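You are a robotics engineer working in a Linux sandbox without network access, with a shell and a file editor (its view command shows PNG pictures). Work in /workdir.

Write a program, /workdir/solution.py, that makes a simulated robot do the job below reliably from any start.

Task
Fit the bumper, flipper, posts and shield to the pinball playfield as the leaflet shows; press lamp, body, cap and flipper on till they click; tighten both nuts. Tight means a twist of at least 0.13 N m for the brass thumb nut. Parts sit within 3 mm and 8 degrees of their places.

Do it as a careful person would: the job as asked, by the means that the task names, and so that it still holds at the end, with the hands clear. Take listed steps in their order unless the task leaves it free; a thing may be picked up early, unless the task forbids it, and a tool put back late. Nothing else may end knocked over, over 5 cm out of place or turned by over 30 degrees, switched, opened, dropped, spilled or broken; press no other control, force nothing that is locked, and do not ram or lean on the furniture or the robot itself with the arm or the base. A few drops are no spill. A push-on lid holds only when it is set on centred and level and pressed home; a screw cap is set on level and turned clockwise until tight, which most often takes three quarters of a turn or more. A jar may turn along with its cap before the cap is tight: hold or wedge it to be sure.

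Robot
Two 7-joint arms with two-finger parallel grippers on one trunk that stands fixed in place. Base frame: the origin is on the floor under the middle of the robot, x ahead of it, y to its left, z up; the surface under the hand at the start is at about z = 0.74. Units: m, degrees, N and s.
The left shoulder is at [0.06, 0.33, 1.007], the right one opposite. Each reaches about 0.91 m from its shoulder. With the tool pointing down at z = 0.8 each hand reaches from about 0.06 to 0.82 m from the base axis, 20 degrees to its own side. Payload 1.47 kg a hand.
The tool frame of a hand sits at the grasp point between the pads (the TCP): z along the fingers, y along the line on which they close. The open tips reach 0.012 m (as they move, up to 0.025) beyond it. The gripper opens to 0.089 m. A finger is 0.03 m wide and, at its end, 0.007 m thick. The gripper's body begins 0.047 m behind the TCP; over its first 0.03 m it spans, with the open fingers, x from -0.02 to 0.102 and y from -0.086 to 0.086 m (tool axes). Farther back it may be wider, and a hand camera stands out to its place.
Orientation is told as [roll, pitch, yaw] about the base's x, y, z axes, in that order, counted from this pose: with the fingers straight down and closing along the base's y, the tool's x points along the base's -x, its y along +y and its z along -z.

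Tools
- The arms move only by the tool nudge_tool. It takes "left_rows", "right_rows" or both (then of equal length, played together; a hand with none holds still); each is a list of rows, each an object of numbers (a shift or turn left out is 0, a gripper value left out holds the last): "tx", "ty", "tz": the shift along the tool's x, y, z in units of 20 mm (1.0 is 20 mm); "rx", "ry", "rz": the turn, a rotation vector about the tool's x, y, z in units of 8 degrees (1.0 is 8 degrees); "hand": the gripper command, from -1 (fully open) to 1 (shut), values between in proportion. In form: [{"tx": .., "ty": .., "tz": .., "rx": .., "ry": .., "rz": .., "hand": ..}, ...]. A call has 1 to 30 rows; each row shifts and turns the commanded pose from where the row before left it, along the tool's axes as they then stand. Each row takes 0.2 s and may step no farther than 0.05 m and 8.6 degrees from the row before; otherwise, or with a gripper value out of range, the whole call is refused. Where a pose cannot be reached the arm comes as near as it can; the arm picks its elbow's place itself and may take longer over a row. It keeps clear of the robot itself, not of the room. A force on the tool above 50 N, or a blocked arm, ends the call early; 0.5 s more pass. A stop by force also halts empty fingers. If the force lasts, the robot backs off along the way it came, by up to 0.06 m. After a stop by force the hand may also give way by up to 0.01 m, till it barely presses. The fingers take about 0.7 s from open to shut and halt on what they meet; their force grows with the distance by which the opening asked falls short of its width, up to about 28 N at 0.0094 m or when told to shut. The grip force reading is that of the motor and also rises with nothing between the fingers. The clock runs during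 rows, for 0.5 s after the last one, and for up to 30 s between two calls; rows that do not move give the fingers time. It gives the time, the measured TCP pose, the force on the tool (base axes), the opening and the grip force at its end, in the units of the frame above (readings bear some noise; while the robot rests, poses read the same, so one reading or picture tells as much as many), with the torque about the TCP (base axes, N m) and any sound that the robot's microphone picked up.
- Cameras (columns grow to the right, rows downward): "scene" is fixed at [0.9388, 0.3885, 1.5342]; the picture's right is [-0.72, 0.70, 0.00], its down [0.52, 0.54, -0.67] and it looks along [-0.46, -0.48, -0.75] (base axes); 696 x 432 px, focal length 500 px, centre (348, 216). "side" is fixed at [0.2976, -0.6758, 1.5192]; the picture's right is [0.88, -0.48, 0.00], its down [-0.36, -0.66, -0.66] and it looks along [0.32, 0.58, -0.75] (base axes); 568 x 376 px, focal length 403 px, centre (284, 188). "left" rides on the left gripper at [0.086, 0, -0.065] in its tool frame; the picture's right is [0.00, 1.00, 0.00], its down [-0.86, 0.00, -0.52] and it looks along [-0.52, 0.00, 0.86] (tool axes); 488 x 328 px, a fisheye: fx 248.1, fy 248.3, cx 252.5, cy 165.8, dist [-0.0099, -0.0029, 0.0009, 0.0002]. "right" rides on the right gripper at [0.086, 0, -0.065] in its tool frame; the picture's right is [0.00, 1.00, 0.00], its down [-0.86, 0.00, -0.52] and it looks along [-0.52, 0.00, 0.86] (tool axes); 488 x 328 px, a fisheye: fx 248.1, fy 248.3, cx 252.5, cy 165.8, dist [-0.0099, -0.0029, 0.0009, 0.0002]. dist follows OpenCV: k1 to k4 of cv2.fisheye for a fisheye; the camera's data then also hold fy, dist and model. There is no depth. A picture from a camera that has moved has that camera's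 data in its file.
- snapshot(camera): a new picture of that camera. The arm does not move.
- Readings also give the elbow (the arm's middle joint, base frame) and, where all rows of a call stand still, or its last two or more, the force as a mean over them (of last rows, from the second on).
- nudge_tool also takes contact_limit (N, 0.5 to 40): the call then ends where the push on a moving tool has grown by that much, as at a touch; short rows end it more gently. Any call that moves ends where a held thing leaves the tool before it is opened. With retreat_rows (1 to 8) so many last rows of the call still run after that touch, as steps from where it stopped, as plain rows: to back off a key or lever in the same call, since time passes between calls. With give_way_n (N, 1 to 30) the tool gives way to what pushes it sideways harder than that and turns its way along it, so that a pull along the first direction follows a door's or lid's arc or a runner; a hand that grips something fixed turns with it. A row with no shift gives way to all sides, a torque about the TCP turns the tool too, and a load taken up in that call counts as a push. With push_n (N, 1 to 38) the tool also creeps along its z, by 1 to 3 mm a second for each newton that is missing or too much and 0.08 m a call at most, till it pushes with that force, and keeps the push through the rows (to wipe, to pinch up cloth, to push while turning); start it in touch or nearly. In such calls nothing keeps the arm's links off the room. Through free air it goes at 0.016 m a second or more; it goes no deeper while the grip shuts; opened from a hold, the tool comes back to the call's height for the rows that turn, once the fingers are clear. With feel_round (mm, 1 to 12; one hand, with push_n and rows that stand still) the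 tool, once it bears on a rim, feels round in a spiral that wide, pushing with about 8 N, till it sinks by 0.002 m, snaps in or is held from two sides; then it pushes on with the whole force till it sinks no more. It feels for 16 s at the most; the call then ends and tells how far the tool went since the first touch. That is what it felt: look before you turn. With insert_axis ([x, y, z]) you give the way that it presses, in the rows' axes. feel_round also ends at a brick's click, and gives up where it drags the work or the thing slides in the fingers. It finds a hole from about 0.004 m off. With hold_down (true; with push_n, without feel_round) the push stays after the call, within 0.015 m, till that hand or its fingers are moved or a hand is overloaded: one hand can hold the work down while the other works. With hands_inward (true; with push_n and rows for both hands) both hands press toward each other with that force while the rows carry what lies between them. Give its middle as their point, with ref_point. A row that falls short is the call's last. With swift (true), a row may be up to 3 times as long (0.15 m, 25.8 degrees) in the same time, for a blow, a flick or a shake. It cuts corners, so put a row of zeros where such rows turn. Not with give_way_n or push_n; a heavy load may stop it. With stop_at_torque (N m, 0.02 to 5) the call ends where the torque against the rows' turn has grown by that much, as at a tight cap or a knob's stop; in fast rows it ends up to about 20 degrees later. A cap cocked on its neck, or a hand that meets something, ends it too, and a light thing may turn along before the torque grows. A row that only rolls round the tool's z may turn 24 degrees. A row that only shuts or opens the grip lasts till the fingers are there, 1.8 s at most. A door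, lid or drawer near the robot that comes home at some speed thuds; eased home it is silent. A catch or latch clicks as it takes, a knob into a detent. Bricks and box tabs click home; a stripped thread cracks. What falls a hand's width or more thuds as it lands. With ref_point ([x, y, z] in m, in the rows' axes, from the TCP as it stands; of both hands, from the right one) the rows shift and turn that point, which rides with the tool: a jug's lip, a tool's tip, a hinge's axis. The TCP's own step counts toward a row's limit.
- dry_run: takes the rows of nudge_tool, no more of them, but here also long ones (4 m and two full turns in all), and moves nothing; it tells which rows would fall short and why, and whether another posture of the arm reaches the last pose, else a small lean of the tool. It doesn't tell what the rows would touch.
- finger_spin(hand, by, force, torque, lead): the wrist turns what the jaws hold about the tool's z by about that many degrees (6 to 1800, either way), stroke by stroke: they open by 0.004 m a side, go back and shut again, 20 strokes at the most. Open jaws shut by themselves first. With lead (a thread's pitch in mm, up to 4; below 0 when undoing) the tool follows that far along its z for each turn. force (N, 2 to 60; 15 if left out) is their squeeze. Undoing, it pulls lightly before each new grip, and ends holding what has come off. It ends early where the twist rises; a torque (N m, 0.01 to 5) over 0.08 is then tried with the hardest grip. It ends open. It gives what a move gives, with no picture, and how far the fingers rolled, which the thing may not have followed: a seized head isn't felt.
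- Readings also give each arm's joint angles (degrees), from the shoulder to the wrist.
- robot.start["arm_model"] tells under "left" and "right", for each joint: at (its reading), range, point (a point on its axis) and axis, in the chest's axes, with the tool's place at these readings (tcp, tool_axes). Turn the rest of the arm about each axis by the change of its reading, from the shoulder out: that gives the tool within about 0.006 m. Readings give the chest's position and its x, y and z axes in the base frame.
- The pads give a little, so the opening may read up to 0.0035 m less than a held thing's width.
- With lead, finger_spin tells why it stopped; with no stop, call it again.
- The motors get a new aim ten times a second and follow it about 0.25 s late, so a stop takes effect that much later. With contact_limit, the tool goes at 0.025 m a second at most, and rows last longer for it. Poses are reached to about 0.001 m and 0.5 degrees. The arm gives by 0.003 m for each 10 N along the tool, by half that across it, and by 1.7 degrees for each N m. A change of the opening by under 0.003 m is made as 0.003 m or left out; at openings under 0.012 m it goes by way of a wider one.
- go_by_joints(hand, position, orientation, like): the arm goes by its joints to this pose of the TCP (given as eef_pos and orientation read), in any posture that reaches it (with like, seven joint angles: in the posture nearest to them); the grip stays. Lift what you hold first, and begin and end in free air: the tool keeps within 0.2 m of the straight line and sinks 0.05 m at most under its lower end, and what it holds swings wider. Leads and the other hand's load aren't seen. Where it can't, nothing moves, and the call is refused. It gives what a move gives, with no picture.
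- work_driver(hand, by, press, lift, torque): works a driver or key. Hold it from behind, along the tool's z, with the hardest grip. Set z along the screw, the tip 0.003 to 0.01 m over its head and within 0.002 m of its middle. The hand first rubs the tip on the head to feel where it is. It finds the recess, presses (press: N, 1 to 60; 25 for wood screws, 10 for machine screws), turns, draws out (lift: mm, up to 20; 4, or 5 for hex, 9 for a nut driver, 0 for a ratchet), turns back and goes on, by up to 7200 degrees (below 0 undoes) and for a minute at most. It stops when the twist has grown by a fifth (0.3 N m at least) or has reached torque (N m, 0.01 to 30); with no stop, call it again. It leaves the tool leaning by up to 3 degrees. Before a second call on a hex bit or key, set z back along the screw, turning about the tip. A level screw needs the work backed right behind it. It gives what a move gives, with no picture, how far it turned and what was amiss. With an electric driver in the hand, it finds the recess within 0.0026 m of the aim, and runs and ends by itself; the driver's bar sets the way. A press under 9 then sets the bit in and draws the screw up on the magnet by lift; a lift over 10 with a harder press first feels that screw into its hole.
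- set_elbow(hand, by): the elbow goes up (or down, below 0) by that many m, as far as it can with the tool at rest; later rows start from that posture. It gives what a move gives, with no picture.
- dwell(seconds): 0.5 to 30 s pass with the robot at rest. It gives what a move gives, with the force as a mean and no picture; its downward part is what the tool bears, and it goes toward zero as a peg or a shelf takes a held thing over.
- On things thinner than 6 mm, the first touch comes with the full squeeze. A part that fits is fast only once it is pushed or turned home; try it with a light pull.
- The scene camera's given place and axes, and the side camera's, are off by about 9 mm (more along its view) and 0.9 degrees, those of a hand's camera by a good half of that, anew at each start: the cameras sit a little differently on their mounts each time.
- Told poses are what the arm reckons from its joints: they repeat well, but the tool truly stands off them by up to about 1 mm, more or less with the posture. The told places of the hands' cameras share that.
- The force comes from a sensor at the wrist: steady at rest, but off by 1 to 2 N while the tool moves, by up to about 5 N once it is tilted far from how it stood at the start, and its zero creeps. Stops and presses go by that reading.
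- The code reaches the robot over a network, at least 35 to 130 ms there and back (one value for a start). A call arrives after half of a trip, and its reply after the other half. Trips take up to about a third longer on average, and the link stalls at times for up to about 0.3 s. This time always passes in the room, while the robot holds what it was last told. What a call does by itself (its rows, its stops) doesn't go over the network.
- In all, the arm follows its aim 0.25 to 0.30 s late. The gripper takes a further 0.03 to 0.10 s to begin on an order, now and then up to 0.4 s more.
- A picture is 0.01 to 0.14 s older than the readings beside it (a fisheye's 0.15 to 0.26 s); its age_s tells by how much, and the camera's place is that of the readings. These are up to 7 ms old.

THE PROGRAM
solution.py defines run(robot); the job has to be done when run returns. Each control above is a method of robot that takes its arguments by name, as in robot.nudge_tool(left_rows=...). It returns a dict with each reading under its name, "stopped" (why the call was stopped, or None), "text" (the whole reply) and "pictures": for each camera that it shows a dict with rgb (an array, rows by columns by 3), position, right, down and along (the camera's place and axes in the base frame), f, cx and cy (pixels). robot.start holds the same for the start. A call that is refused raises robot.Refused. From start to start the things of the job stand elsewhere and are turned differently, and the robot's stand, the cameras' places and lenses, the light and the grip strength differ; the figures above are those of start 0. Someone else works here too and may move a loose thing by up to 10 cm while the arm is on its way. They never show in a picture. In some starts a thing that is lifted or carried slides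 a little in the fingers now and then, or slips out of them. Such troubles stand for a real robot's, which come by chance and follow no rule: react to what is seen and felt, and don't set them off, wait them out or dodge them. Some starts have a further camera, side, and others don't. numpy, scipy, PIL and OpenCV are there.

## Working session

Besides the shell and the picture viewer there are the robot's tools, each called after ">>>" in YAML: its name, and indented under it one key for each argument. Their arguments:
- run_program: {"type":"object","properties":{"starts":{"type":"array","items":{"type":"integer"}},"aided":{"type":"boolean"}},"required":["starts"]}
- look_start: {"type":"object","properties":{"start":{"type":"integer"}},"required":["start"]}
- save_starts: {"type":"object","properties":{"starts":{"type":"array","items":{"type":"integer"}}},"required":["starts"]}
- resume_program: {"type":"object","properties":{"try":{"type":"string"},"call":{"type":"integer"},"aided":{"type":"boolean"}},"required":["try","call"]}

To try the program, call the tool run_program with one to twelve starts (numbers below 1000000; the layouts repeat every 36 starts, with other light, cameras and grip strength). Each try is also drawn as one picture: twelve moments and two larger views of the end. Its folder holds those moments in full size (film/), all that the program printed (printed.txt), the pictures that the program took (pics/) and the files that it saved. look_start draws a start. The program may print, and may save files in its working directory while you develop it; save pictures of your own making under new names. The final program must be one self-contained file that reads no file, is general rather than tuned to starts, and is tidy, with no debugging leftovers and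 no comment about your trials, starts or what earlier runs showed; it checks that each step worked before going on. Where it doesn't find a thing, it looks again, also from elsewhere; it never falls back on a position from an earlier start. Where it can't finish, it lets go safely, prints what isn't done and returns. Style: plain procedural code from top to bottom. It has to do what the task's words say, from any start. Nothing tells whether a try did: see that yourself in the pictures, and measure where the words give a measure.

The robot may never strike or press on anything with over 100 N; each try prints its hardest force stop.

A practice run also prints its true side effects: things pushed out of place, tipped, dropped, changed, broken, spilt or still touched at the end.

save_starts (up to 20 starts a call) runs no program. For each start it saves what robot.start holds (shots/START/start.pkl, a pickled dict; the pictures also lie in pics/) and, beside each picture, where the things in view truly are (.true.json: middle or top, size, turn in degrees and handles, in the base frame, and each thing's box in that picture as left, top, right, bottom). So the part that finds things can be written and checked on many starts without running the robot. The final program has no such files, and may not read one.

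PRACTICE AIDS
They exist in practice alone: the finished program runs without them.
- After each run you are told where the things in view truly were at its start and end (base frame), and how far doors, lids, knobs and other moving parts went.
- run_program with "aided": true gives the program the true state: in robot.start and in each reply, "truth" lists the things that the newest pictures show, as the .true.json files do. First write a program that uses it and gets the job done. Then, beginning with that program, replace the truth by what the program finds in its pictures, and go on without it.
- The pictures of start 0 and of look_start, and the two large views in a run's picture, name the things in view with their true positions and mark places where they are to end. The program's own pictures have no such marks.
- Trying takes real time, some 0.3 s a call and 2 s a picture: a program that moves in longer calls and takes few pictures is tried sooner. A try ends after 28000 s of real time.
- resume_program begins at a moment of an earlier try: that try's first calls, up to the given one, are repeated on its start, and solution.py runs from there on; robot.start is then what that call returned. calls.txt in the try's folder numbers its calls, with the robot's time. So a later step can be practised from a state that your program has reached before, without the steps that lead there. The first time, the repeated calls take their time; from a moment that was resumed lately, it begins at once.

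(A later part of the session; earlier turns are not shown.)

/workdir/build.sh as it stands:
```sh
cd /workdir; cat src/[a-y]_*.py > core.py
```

```bash
cd /workdir && cat mk.sh && cat br.sh && N=60 sh br.sh runs/022_start32 && N=60 sh br.sh runs/022_start33
```

```text
# development build: one file with the dev hooks in
cd /workdir; ./build.sh
(echo 'import sys; sys.path.insert(0,"/workdir"); import dev'; cat core.py) > solution.py
python3 -m pyflakes core.py 2>/dev/null | grep -Ev "'(note_plan|note|st|keep|heard|true_offset|checkpoint|begin_dev|end_dev)'"
# brief: the unusual lines of some runs
for d in "$@"; do echo "== $(basename $d)"; awk '/^[a-z]+ (left|right|NO) (direct|STAGE|PLAN)/{h=$0; p=0; if($0~/STAGE|NO PLAN/){print; p=1}; go=1; next} go && /MISS|refused|posture|found|doubt|FAILED|END|   grip|   down|!!|   top|   feel|strokes|tight/ && !/torque grew/ {if(!p && $0!~/END/){print h; p=1}; print} !go && /doubt|refused|posture|!!/ && !/ring/{print}' $d/log.txt | sed -E "s/ +/ /g; s/\['touch'\]/T/g; s/ \[\]//; s/\[ /[/g; s/ \]/]/g; s/; the commanded pose.*//; s/\['the (left|right) tool went.*//" | cut -c1-130 | head -${N:-40}; done
== 022_start32
skirt left direct c3.4 w26/40 az-45 t10 > az-37 t10 tilt 0>0 t 187.5 n 103
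 !! 113 ['heard: thud', 'stopped (left hand): the held thing left the tool
 MISS True 0.0
 found skirt 0.93 [0.652 0.22 0.75] 180 true [-0. -1. 0.6] tilt 180
skirt left STAGE rough c1.2 w54/68 az-10 t-0 > az-30 t-0 tilt 180>180 t 214.5 n 121
 found skirt 0.95 [0.477 0.143 0.75] 180 
skirt right STAGE rough c1.2 w54/68 az70 t-0 > az90 t0 tilt 180>180 t 259.0 n 145
 found skirt 0.95 [0.478 0.143 0.75] 180 true [-0.6 0.4 0.5] tilt 180
skirt right STAGE rough c1.2 w54/68 az70 t-0 > az90 t0 tilt 180>180 t 307.9 n 171
 found skirt 0.95 [0.477 0.143 0.75] 180 
skirt right STAGE rough c1.2 w54/68 az70 t-0 > az90 t-0 tilt 180>180 t 352.3 n 196
 found skirt 0.94 [0.477 0.143 0.75] 180 
skirt right STAGE rough c1.2 w54/68 az70 t-0 > az90 t-0 tilt 180>180 t 397.3 n 221
 found skirt 0.95 [0.477 0.143 0.75] 180 
skirt right STAGE rough c1.2 w54/68 az70 t-0 > az90 t-0 tilt 180>180 t 444.0 n 246
 found skirt 0.94 [0.477 0.143 0.75] 180 true [-0.5 0.5 0.4] tilt 180
skirt right STAGE rough c1.2 w54/68 az70 t-0 > az90 t0 tilt 180>180 t 488.6 n 271
 found skirt 0.94 [0.477 0.143 0.75] 180 true [-0.2 0.2 0.4] tilt 180
skirt right STAGE rough c1.2 w54/68 az70 t-0 > az90 t0 tilt 180>180 t 533.2 n 296
 found skirt 0.95 [0.477 0.144 0.75] 180 true [-0.4 0.5 0.5] tilt 180
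skirt right STAGE rough c1.2 w54/68 az70 t-0 > az90 t-0 tilt 180>180 t 577.8 n 321
 found skirt 0.95 [0.477 0.144 0.75] 180 
FAILED skirt
body left STAGE rough c9.8 w48/62 az10 t64 > az30 t64 tilt 0>0 t 715.6 n 407
 found body 0.84 [0.514 -0.211 0.764] 0 
body left direct c1.7 w48/62 az-45 t10 > az-37 t10 tilt 0>0 t 772.2 n 439
 top [-86. 25.7 55.9] F [-0.1 0.2 1.9] op 0.0363 T
flipper right direct c1.8 w24/38 az124 t0 > az23 t-0 tilt 0>0 t 885.4 n 513
 top [88. -34.2 24.4] F [0.3 0.2 0.6] op 0.0 T
post right direct c1.9 w15/29 az-0 t0 > az38 t0 tilt 0>0 t 980.0 n 582
 !! 591 ['heard: thud', 'stopped in row 8 (right hand): the held thing left the tool
 MISS False 0.0
 found post 0.66 [0.519 -0.305 0.755] 0 
nut left direct c2.1 w19/33 az-45 t0 > az-22 t-0 tilt 0>0 t 1099.7 n 668
 strokes left 240 0 0.0333
 tight 0.3 turns 5.91
nut right direct c1.7 w19/33 az15 t0 > az68 t0 tilt 0>0 t 1267.8 n 763
 strokes left 240 0 0.0263
 tight 0.3 turns 5.97
END ['skirt'] clock 1457.5 real 1820 cpu 133
== 022_start33
lamp left STAGE rough c2.4 w26/40 az-19 t20 > az-79 t20 tilt 90>90 t 235.1 n 146
 found lamp 0.54 [0.551 -0.012 0.746] 90 true [-0.1 -0.3 -0.7] tilt 90
body left direct c1.3 w48/62 az-30 t-0 > az-19 t-0 tilt 0>0 t 321.6 n 199
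 top [-71.9 20.8 53.4] F [0.1 -0.1 0.9] op 0.0367 T
flipper right direct c3.6 w24/38 az-96 t-29 > az131 t-29 tilt 0>0 t 411.7 n 266
 refused [26. 40. 0. 70. 3. 66. 3.] [40. 56. -3. 44. -27. 79. -88.]
 refused [26. 40. 0. 70. 3. 66. 3.] [40. 56. -3. 44. -27. 79. -88.]
 top [88.4 -34.3 24.3] F [0.3 -0.3 1.3] op 0.0 T
shield NO PLAN t 586.1 n 380
 found shield 0.81 [0.86 0.021 0.761] 0 true [0.2 0.2 -0.6] tilt 0
shield NO PLAN t 612.9 n 388
 found shield 0.81 [0.86 0.021 0.761] 0 true [0.2 -0.1 -0.5] tilt 0
shield NO PLAN t 649.5 n 396
 found shield 0.81 [0.86 0.021 0.761] 0 true [0.4 -0.1 -0.6] tilt 0
shield NO PLAN t 684.6 n 404
 found shield 0.74 [0.86 0.021 0.761] 0 true [0.4 -0.1 -0.6] tilt 0
shield NO PLAN t 720.6 n 412
 found shield 0.75 [0.86 0.021 0.761] 0 true [0.3 -0. -0.6] tilt 0
shield NO PLAN t 756.3 n 420
 found shield 0.81 [0.86 0.021 0.761] 0 true [0.3 0.1 -0.6] tilt 0
shield NO PLAN t 794.3 n 428
 found shield 0.77 [0.86 0.021 0.761] 0 true [0.1 0. -0.6] tilt 0
shield NO PLAN t 831.6 n 436
 found shield 0.81 [0.86 0.021 0.761] 0 true [0.1 -0. -0.5] tilt 0
shield NO PLAN t 869.6 n 444
 found shield 0.8 [0.86 0.021 0.761] 0 true [0.5 -0. -0.6] tilt 0
shield NO PLAN t 906.9 n 452
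 found shield 0.81 [0.86 0.021 0.761] 0 true [0.2 -0. -0.6] tilt 0
FAILED shield
nut right direct c3.0 w19/33 az15 t20 > az26 t20 tilt 0>0 t 944.8 n 460
 strokes left 96 20 0.0333
 tight 0.08 turns 9.59
 strokes left 96 20 0.0333
 !! 703 ['stopped in row 3 (left hand): the held thing left the tool
 tight 0.0 turns 0.17
 found nut 0.64 [0.698 0.098 0.784] 0 true [34.6 -81.1 23.5] tilt 0
nut left direct c2.9 w19/33 az30 t10 > az-19 t10 tilt 0>0 t 1479.6 n 717
 grip [11.3 2.8 -0.5] F [0.5 -1.2 0.4] op 0.0
 MISS False 0.0
 found nut 0.55 [0.751 0.123 0.784] 0 true [-18.4 -106. 23.5] tilt 0
nut right direct c3.0 w19/33 az45 t20 > az26 t20 tilt 0>0 t 1516.1 n 738
 feel [105.8 19.9 36.4] F [2.5 1.8 4.5] op 0.0192 
 feel [108.9 19.6 36.] F [3. 0.8 4.5] op 0.0192 
 feel [106. 19.3 37.9] F [1.4 1.4 4.9] op 0.0192 
 feel [105.8 21.5 37.7] F [0.8 2.7 4.8] op 0.0192 
 feel [105.5 18.9 38.9] F [2.4 2.3 4.4] op 0.0192 
 feel [109. 18.8 38.7] F [2.9 2.8 4.6] op 0.0189 
 MISS True 0.0189
 found nut 0.71 [0.699 -0.191 0.75] 0 true [0.2 -1.2 -0.5] tilt 0
nut left direct c3.5 w19/33 az-45 t20 > az-19 t20 tilt 0>0 t 1716.9 n 819
 grip [2.5 60.2 -0.6] F [0.6 -0.6 0.3] op 0.0
 MISS False 0.0
 found nut 0.68 [0.698 0.102 0.784] 0 true [34.8 -85.2 23.5] tilt 0
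nut left direct c3.3 w19/33 az60 t20 > az-19 t20 tilt 0>0 t 1750.5 n 840
 grip [8.4 1.4 -0.8] F [0.6 -1.1 0.] op 0.0
 MISS False 0.0
 doubt nut 0.53 [0.752 0.125 0.777] 180
 doubt nut 0.58 [0.725 0.114 0.777] 180
 doubt nut 0.49 [0.753 0.122 0.777] 180
 doubt nut 0.51 [0.699 0.101 0.777] 180
```

```bash
cd /workdir && wc -l src/*.py && cat src/k_run.py
```

```text
  157 src/a_base.py
  203 src/b_arm.py
  155 src/c_board.py
   27 src/d_calib.py
  206 src/e_shapes.py
  357 src/f_find.py
  117 src/g_room.py
  240 src/h_plan.py
  143 src/i_look.py
  321 src/j_hand.py
   85 src/k_run.py
 2011 total


# ---------------------------------------------------------------- the job

GOES = 10


def loose_parts(job, name):
    return [part for part in job.parts if part.name == name and all(part is not step.part for step in job.steps)]


def move_part(job, step, plan):
    """Takes a part to its pin or to a better place on the table, and then sees where it has got to."""
    arm, part = plan.arm, plan.part
    taken = take(job, plan)
    placed = taken and plan.direct and set_on(job, plan, step)
    if not placed and (plan.direct or not gripping(job, arm)):
        note("   MISS", taken, gap_now(job, arm)) #dev
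        job.misses.append((plan.goal if holding(job, arm) else plan.start) @ plan.hold.tool)
    if placed and step.name == "nut":
        screw(job, arm, (job.board @ step.seat)[:3, 3], 30, 1.5 * MM, 3)
    if not placed and gripping(job, arm):
        set_down(job, plan, plan.start if plan.direct else plan.goal)
    let_go(job, arm)
    forget(job, part)
    place = apply(arm.aim, (0, 0, 0.02))
    lift_to(job, arm, min(arm.aim[2, 3] + 0.05, CARRY_Z))
    views = [look(job, arm)] if placed else []
    seated = placed and follow_board(job, views[0]) and on_seat(job, step, views) or job.clicked
    if placed: keep(job, "post", views[0], part) #dev
    lift_to(job, arm, CARRY_Z)
    part.pose = job.board @ step.seat
    if taken and not seated and np.linalg.norm((place - middle_of(part))[:2]) < 0.05:
        seated = on_seat(job, step, look_at(job, middle_of(part)))
    if seated:
        job.parts.append(part)
        step.part, step.done = part, job.clicked or not step.drop
    else:
        find_again(job, step.name, [np.r_[place[:2], TABLE_Z + 0.02]])


def carry_out(job, step):
    """Does one step of the leaflet, starting anew from what is seen when a go fails; False if it can't be done."""
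    job.clicked, job.misses = False, []
    if not loose_parts(job, step.name):
        find_again(job, step.name, [])
    for _ in range(GOES):
        parts = loose_parts(job, step.name)
        if step.done or not (step.part or parts):
            break
        if step.part:
            lost = [] if (press_home if step.click else tighten)(job, step) else [step.part]
        else:
            plan = plan_step(job, step, parts)
            note_plan(job, step, plan) #dev
            lost = [] if plan else parts
            if plan:
                move_part(job, step, plan)
        for part in lost:
            step.part = None
            forget(job, part)
            find_again(job, step.name, [middle_of(part)])
    return step.done


def run(robot):
    arms = {hand: make_arm(robot.start, hand) for hand in HANDS}
    job = SimpleNamespace(robot=robot, state=robot.start, settled=False, clicked=False, arms=arms, steps=leaflet_steps(),
                          board=None, parts=[], misses=[], leaflets=[], clutter=np.zeros((0, 3)),
                          table=np.ones(plane_grid(WORK_LOW, WORK_HIGH, MAP_STEP).shape[:2], np.uint8))
    begin_dev(job) #dev
    for arm in arms.values():
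        arm.aim = tool_now(job, arm)
    if find_board(job):
        survey(job)
        for step in job.steps:
            checkpoint(job) #dev
            if not carry_out(job, step):
                note("FAILED", step.name); continue #dev
                break
        for arm in arms.values():
            travel(job, arm, park_pose(arm), make_relief(job))
    undone = [step.name for step in job.steps if not step.done]
    print("Not done: " + ", ".join(undone) if undone else "All parts are fitted.")
    end_dev(job) #dev
```

```bash
cd /workdir && cat src/h_plan.py src/g_room.py
```

```text
# ---------------------------------------------------------------- choosing how to hold a part

def grip(point, width, depth, azimuths=(90, 270), floor=1.5, cost=0.0, tilts=(0, 180), rough=False):
    """Where the pads take a part that rests within a range of tilts, in its own frame and in millimetres.

    The tips reach a depth past the point and stay above the floor; the camera faces one of the azimuths.
    A rough grip is only good for fetching the part out into the open.
    """
    return SimpleNamespace(point=np.array(point) * MM, width=width * MM, depth=depth * MM, azimuths=azimuths,
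                           floor=floor * MM, cost=cost, tilts=tilts, rough=rough)


def shield_grip(corner, floor, cost):
    """From a corner of the shield to the side across from it."""
    first, second = np.delete(HOLES_MM, corner, 0)
    along = unit(second - first)
    across = first + along * ((HOLES_MM[corner] - first) @ along) - HOLES_MM[corner]
    return grip((*HOLES_MM[corner] + across / 2, 4), np.linalg.norm(across) + 19.4, 8.5,
                (heading(along), heading(-along)), floor, cost)


GRIPS = {
    "spring": [grip((0, 0, 5.5), 21.4, 4)],
    "skirt": [grip((0, 0, 14.5), 25.6, 5, floor=9.5, tilts=(0, 20)), grip((0, 0, 0.5), 54, 6, tilts=(100, 180))],
    "ring": [grip((0, 0, 42.5), 74, 7, tilts=(0, 150)), grip((0, 0, 42.5), 56, 7, (0, 180, 30, -30, 150, 210), tilts=(0, 10)),
             grip((0, 0, 22), 71, 8, tilts=(150, 180)),
             *(grip((0, y, 41.2), 5, 6, (0, 180), tilts=(25, 100), rough=True) for y in (24, -24)),
             *(grip((x, 0, 20), 4.4, 5, rough=True) for x in (33, -33))],
    "lamp": [grip((0, 0, 16.5), 12.8, 5), grip((0, 0, 13), 26, 5, (0, 180), rough=True)],
    "body": [grip((0, 0, 25), 48, 6)],
    "cap": [grip((0, 0, 11), 55.7, 5)],
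    "flipper": [grip((0, 0, 10), 24.1, 6, (0, 180)), grip((26, 0, 10), 77, 6, cost=1.5),
                *(grip((x, 0, 13), 25 - 0.19 * x, 6, (0, 180), rough=True) for x in (8, 28))],
    "post": [grip((0, 0, 14), 15, 7), grip((0, 0, 20.5), 13, 3.5, floor=16.5, cost=2, tilts=(0, 10))],
    "shield": [shield_grip(corner, floor, cost) for corner in range(3) for floor, cost in ((-12, 0), (1.5, 2))],
    "nut": [grip((0, 0, 9), 19.3, 5, tilts=(0, 150)), grip((0, 0, 6.5), 19.3, 5, tilts=(150, 180))],
}
TILTS = (0, 10, -10, 20, -20, 28.5, -28.5, 36, -36, 45, 57, 64)
TOPPLING_TILT = 68


def tilt_of(pose):
    return np.degrees(np.arccos(np.clip(pose[2, 2], -1, 1)))


def fingers_fit(points, opening):
    """Whether the fingers stay clear of some points in the tool frame."""
    boxes = hand_boxes(opening)[[0, 1, 4, 5], :, None]
    return not ((points > boxes[:, 0] - 2 * MM) & (points < boxes[:, 1] + 2 * MM)).all(-1).any()


def holds_at(part, spot, hand, rough):
    """The holds with the pads on a spot of a part and the hand turned a given way."""
    point, tip = apply(part.pose, spot.point), tip_reach(spot.width)
    floor = max(TABLE_Z + 1.5 * MM, part_points(part)[:, 2].min() + (spot.floor if tilt_of(part.pose) < 8 else 1.5 * MM))
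    lowest = 0.015 * abs(hand[2, 0]) + (spot.width / 2 + 0.014) * abs(hand[2, 1])
    options, taken, holds = [], [], []
    for aside in np.array((0, 4, -4, 8, -8, 10.5, -10.5, 12.5, -12.5)) * MM:
        tool = frame(point) @ hand @ shift(aside, 0, spot.depth - tip)
        tool[2, 3] += max(floor + lowest - apply(tool, (0, 0, tip))[2], 0)
        x, y, z = apply(inverse(tool), point)
        inset = min(0.015 - abs(x), tip - z)
        local = inverse(part.pose) @ tool @ shift(y=y)
        if inset > 1.5 * MM:
            cost = 0.004 / inset + abs(x) / 0.02 + (3 - tilt_of(hand) / 60) ** 2 + (0 if rough else 6 - tilt_of(local) / 30)
            options.append((spot.cost + cost, x, local))
    for cost, x, local in sorted(options, key=lambda option: option[0]):
        if all(abs(x - other) > 6 * MM for other in taken):
            taken.append(x)
            for extra, play in enumerate((0.014, 0.007, 0.026)[:2 + rough]):
                opening = min(spot.width + play, FULL_OPENING)
                holds.append(SimpleNamespace(tool=local, point=spot.point, width=spot.width, opening=opening,
                                             cost=cost + extra, rough=rough))
    return holds


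def holds_of(part, rough=False):
    """The ways to hold a part as it lies, with the simplest first; each has the tool's pose in the part's frame."""
    holds = []
    standing = KINDS[part.name].period == 0 and abs(part.pose[2, 2]) > 0.99
    slants = (0, 15, -15, 30, -30, 45, -45) if rough and not standing else (0,)
    for spot in GRIPS[part.name]:
        if spot.rough > rough or not spot.tilts[0] <= tilt_of(part.pose) <= spot.tilts[1]:
            continue
        for azimuth, skew, roll, tilt in itertools.product(spot.azimuths[:1 if standing else None], slants, slants, TILTS):
            slant = np.hypot(skew, 1.3 * roll)
            if spot.width * np.sin(np.radians(slant)) < 0.02:
                hand = tool_pose((0, 0, 0), heading(part.pose[:, 0]) + azimuth + skew, tilt) @ turn("x", roll)
                for hold in holds_at(part, spot, hand, rough):
                    hold.cost += (slant / 25) ** 2
                    holds.append(hold)
    return sorted(holds, key=lambda hold: hold.cost)


def variants(name, pose, step=15):
    """The poses in which a part is just the same."""
    step = KINDS[name].period or (step if abs(pose[2, 2]) > 0.99 else 180)
    return np.array([pose @ turn("z", yaw) for yaw in range(0, 360, step)])


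def efforts(arm, relief, tools, points):
    """How hard it is for an arm to take each of some tool poses; endless where it lacks reach or room."""
    costs = np.full(len(tools), np.inf)
    wrists = tools[:, :3, 3] - 0.25 * tools[:, :3, 2] - arm.shoulder
    usable = np.flatnonzero(np.linalg.norm(wrists, axis=1) < 0.73)
    usable = usable[margin(relief, apply(tools[usable], points[::7])) > 0]
    if len(usable):
        outward = tools[usable]
        outward[:, :3, 3] += 0.008 * unit(wrists[usable] * (1, 1, 0))
        joints, reached = solve_joints(arm, np.concatenate([outward, raised(outward)]))
        reached = reached.reshape(2, -1).all(0)
        joints, usable = joints[:len(usable)][reached], usable[reached]
    if len(usable):
        room = margin(relief, np.hstack([apply(tools[usable], points), forearm_points(arm, joints)]))
        spare = np.minimum(joints - arm.limits[:, 0], arm.limits[:, 1] - joints).min(1)
        costs[usable] = np.where((room > 0) & (spare > 8), 4 / np.maximum(room, 1), np.inf)
        costs[usable] += (joints[:, 6] / 250) ** 2 + (joints[:, 4] / 90) ** 2 + (15 / spare) ** 2
        costs[usable] += np.clip(2.5 - joints[:, 5] / 10, 0, 3)
    return costs


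def easiest(job, relief, tools, opening, extra=0.0):
    """The arm and the tool pose that are the least effort, or (None, None)."""
    costs = np.array([efforts(arm, relief, tools, hand_points(opening)) + extra + 0.3 * is_parked(arm)
                      for arm in job.arms.values()])
    hand, best = np.unravel_index(costs.argmin(), costs.shape)
    return (job.arms[HANDS[hand]], tools[best]) if np.isfinite(costs.min()) else (None, None)


def failed_before(job, tools):
    """What it costs to try again tool poses like those that have failed."""
    return sum(5 * (np.linalg.norm((tools - miss) * (1, 1, 1, 12), axis=(1, 2)) < 0.6) for miss in job.misses)


def plan_move(job, relief, part, goals, limit=np.inf, rough=False):
    """The easiest way for one hand to take a part to one of some poses, or None.

    The goals may be a function of the hold. With a nut the hand must be free to go round a little at the goal.
    """
    best = None
    spread = 5 if part.name == "nut" and not callable(goals) else 1
    starts = variants(part.name, part.pose, 5 if rough else 15) if abs(part.pose[2, 2]) > 0.99 else part.pose[None]
    for hold, arm in itertools.product(holds_of(part, rough), job.arms.values()):
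        if hold.cost + 0.5 > limit:
            break
        points = hand_points(hold.width, hold.opening, spare=0.001 if rough else 0.005)
        first = hold.cost + efforts(arm, relief, starts @ hold.tool, points) + failed_before(job, starts @ hold.tool)
        if min(first) + 0.25 >= limit or rough and not fingers_fit(apply(inverse(hold.tool), SHAPES[part.name].points), hold.opening):
            continue
        ends = goals(hold) if callable(goals) else goals
        second = maximum_filter1d(efforts(arm, relief, ends @ hold.tool, points), spread, mode="wrap")
        second += failed_before(job, ends @ hold.tool)
        if min(first) + min(second) < limit:
            limit = min(first) + min(second)
            best = SimpleNamespace(arm=arm, part=part, hold=hold, start=starts[np.argmin(first)], relief=relief,
                                   goal=ends[np.argmin(second)], cost=limit, direct=not callable(goals))
    return best


def free_spots(job, relief):
    """Places on the bare table with room round them, as near as may be to both arms."""
    grid = plane_grid(WORK_LOW, WORK_HIGH, MAP_STEP)[..., :2]
    bare = np.uint8((sample(relief[0], (grid - WORK_LOW) / MM) < TABLE_Z + MM) & (job.table > 0))
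    room = np.minimum(cv2.distanceTransform(bare, cv2.DIST_L2, 5) * MAP_STEP, 0.065)
    return peaks(np.float32(room * (1 - 0.6 * np.linalg.norm(grid - (0.42, 0), axis=-1))), 0.25, 3, 0.025)


def plan_set_down(job, relief, part, goals):
    """The easiest way to lay a part elsewhere, or anew on its rest, so that it can be fitted from there, or None."""
    stages = []
    stands = [(spot, 0.0) for spot in free_spots(job, relief)]
    if part.name == "shield":
        stands.append((middle_of(part), part.pose[2, 3] - TABLE_Z))
    for spot, height in stands:
        for pose in rest_poses(part.name, spot, KINDS[part.name].tilts[0], height, 45):
            onward = plan_move(job, relief, SimpleNamespace(name=part.name, pose=pose), goals,
                               min([np.inf] + [cost + 2 for cost, _, level in stages if level == height]))
            stages += [(onward.cost, pose, height)] if onward else []
    best, limit = None, np.inf
    for cost, pose, _ in sorted(stages, key=lambda stage: stage[0]):
        plan = plan_move(job, relief, part, variants(part.name, shift(z=MM) @ pose), limit - cost)
        if plan:
            best, plan.direct, limit = plan, False, cost + plan.cost
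    return best


def laid_poses(part, spots, tilt, hold):
    """Poses on the table for a held part that is tipped round the line between the pads to a tilt."""
    axis = (part.pose @ hold.tool)[:3, 1] * (tilt_of(part.pose) - tilt)
    pose = min((twist((0, 0, 0, *way * axis)) @ part.pose for way in (1, -1)), key=tilt_of)
    points = apply(pose, SHAPES[part.name].points)
    pose = shift(*-points[:, :2].mean(0), -points[:, 2].min()) @ pose
    return np.array([upright(*spot, TABLE_Z + MM, yaw) for spot in spots for yaw in range(0, 360, 30)]) @ pose


def plan_step(job, step, parts):
    """How to bring one of some loose parts to its seat.

    That is done directly if it can be, or else by way of the table, where a part is righted or brought within reach.
    """
    goals = variants(step.name, job.board @ step.seat @ shift(z=step.drop))
    choices = [(make_relief(job, part), part) for part in parts]
    ready = [(relief, part) for relief, part in choices if tilt_of(part.pose) < 110 and abs(part.pose[2, 0]) < 0.15]
    plans = [plan_move(job, relief, part, goals) for relief, part in ready
             if tilt_of(part.pose) < KINDS[part.name].tilts[0] + 20]
    plan = min(filter(None, plans), key=lambda plan: plan.cost, default=None)
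    for relief, part in ready:
        plan = plan or plan_set_down(job, relief, part, goals)
    for (relief, part), rough in itertools.product(choices, (False, True)):
        tilt = tilt_of(part.pose) if rough else 90 if 90 in KINDS[part.name].fallen else TOPPLING_TILT
        if rough or tilt_of(part.pose) > 110:
            ends = functools.partial(laid_poses, part, free_spots(job, relief), tilt)
            plan = plan or plan_move(job, relief, part, ends, rough=rough)
    return plan


# ---------------------------------------------------------------- the leaflet's steps

def leaflet_step(name, at, seat, entry, yaw=0, drop=0.0, click=False):
    """A part's place on the playfield, with its heights in millimetres: seated, and on meeting its pin.

    It may be let go by the drop above its seat; the rest of the way it is pressed or screwed.
    """
    return SimpleNamespace(name=name, seat=upright(*np.array((*at, seat)) * MM, yaw), rise=(entry - seat) * MM,
                           drop=drop * MM, click=click, part=None, done=False)


def leaflet_steps():
    return [leaflet_step("spring", BUMPER_MM, 0, 33),
            leaflet_step("skirt", BUMPER_MM, 2.8, 33),
            leaflet_step("ring", BUMPER_MM, -14.3, 6),
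            leaflet_step("lamp", BUMPER_MM, 24.7, 33, drop=4.5, click=True),
            leaflet_step("body", BUMPER_MM, 21, 51, drop=1.3, click=True),
            leaflet_step("cap", BUMPER_MM, 46.2, 52, drop=1.3, click=True),
            leaflet_step("flipper", SHAFT_MM, 1.9, 17, yaw=210, drop=1.3, click=True),
            *(leaflet_step("post", stud, 0, 36) for stud in STUDS_MM),
            leaflet_step("shield", np.mean(STUDS_MM, 0), 24, 36),
            *(leaflet_step("nut", stud, 27, 36, drop=5.3) for stud in STUDS_MM[1:])]


# ---------------------------------------------------------------- what stands in the way

MARGINS_MM = (1, 2, 4, 7, 12, 20)


def disc(radius):
    return cv2.getStructuringElement(cv2.MORPH_ELLIPSE, (2 * radius + 1,) * 2)


def make_relief(job, without=None):
    """Height maps of all that stands on the table, widened by each of the margins."""
    clouds = [part_points(part) for part in job.parts if part is not without]
    clouds += [apply(job.board, plane_grid(-BOARD_HALF, BOARD_HALF + MM, 2 * MM)), apply(job.board, PINS.points)]
    slope = plane_grid((-0.003, -0.2115), (0.2, 0.212), 3 * MM)
    slope[..., 2] = np.interp(slope[..., 0], (-0.003, 0.128), (0.002, 0.27))
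    clouds += [apply(leaflet, slope) for leaflet in job.leaflets]
    points = np.vstack([cloud.reshape(-1, 3) for cloud in clouds] + [job.clutter])
    size = np.int32(np.round((WORK_HIGH - WORK_LOW) / MM))
    heights = np.full(size[::-1], TABLE_Z, np.float32)
    cells = np.clip(np.int32(np.round((points[:, :2] - WORK_LOW) / MM)), 0, size - 1)
    np.maximum.at(heights, (cells[:, 1], cells[:, 0]), points[:, 2])
    x, y = (WORK_LOW[i] + MM * np.arange(size[i]) for i in (0, 1))
    heights[np.ix_(abs(y - job.board[1, 3]) > PATCH_HALF + 0.06, x > 0.4)] = 1.04
    relief = [cv2.morphologyEx(heights, cv2.MORPH_CLOSE, np.ones((5, 5)))]
    for step in np.diff((0,) + MARGINS_MM):
        relief.append(cv2.dilate(relief[-1], disc(step)))
    return relief[1:]


def margin(relief, points):
    """For each of some point sets the sideways room, in millimetres, by which it clears the relief."""
    points = np.float32(points)
    cells = np.clip(np.int32((points[..., :2] - WORK_LOW) / MM + 0.5), 0, np.array(relief[0].shape[::-1]) - 1)
    sets, near = np.nonzero(points[..., 2] < relief[-1][cells[..., 1], cells[..., 0]] + MM)
    room = np.full(len(points), MARGINS_MM[-1])
    for heights, narrower in reversed(list(zip(relief, (0,) + MARGINS_MM))):
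        room[sets[points[sets, near, 2] < heights[cells[sets, near, 1], cells[sets, near, 0]] + MM]] = narrower
    return room


@functools.cache
def hand_points(*openings, spare=0.005):
    """Points on the fingers at some openings and, with room to spare, on the hand and its wrist."""
    points = [box_points(*box, step) for opening in openings
              for box, step in zip(hand_boxes(opening), 2 * (0.004, 0.007, 0.01, 0.015))]
    points += [box_points(low - spare, high + spare, 0.016) for low, high in hand_boxes(0)[8:]]
    return np.vstack(points + [box_points((-0.05, -0.06, -0.3), (0.05, 0.06, -0.19), 0.025)])


def forearm_points(arm, joints):
    """Points on the forearm for a stack of joint angles."""
    places = forward(arm, joints)[1]
    spine = np.linspace(places[:, 3], places[:, 4], 9, axis=1)
    return (spine[:, :, None] + 0.06 * unit(box_points((-1, -1, -1), (1, 1, 0), 1.1))).reshape(len(joints), -1, 3)


# ---------------------------------------------------------------- travelling

CARRY_Z = 0.925
HIGH_Z = 1.09


def park_pose(arm):
    return tool_pose((0.27, 0.56 * arm.side, HIGH_Z), 45 * arm.side)


def is_parked(arm):
    return np.linalg.norm(arm.aim[:3, 3] - park_pose(arm)[:3, 3]) < 0.02


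def drawn_in(arm, joints):
    """The same bearing and roll, with the hand high and near the shoulder; a load stays over the table."""
    reach, height = (0.36, HIGH_Z) if arm.held is None else (0.46, 0.97)
    posture = solve_joints(arm, tool_pose((*arm.shoulder[:2] + (reach, 0), height), 0)[None])[0][0]
    posture[0] = -arm.side * heading(forward(arm, joints[None])[1][0, 4] - arm.shoulder)
    posture[6] = joints[6]
    return posture


def route_is_clear(arm, relief, points, route):
    """Whether joint moves through these postures keep at least as clear as their ends are."""
    joints = np.vstack([np.linspace(a, b, int(abs(b - a)[:6].max() / 1.5 + abs(b - a)[6] / 10) + 2)
                        for a, b in zip(route, route[1:])])
    room = margin(relief, np.hstack([apply(forward(arm, joints)[0], points), forearm_points(arm, joints)]) - 0.012 * UP)
    return room.min() >= min(room[0], room[-1]) and (room[3:-3] > 0).all()


def travel(job, arm, pose, relief):
    """Takes the hand through free air to a pose, once the other hand is out of the way."""
    other = job.arms[HANDS[arm.name == "left"]]
    if not is_parked(other) and not np.allclose(pose, park_pose(arm)):
        travel(job, other, park_pose(other), relief)
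    (goal,), (reached,) = solve_joints(arm, pose[None])
    if not reached:
        return False
    points = hand_points(round(gap_now(job, arm), 3))
    if arm.held is not None:
        points = np.vstack([points, apply(arm.held.in_hand, SHAPES[arm.held.name].points[::5])])
    for simplest in (0, 0, 1, 3):
        if arm.held is not None and not gripping(job, arm):
            break
        now = reading(job, arm, "joint angles")
        first, second = drawn_in(arm, now), drawn_in(arm, goal)
        routes = ([], [second], [first], [first, second])[simplest:]
        stops = next((stops for stops in routes if route_is_clear(arm, relief, points, [now, *stops, goal])), routes[-1])
        if all(swing(job, arm, stop) for stop in stops) and swing(job, arm, goal, pose):
            return True
    return False


def raised(poses):
    """Tool poses lifted straight up to where hand and load pass over the work."""
    poses = poses.copy()
    poses[..., 2, 3] = np.maximum(poses[..., 2, 3] + 0.05, CARRY_Z)
    return poses
```

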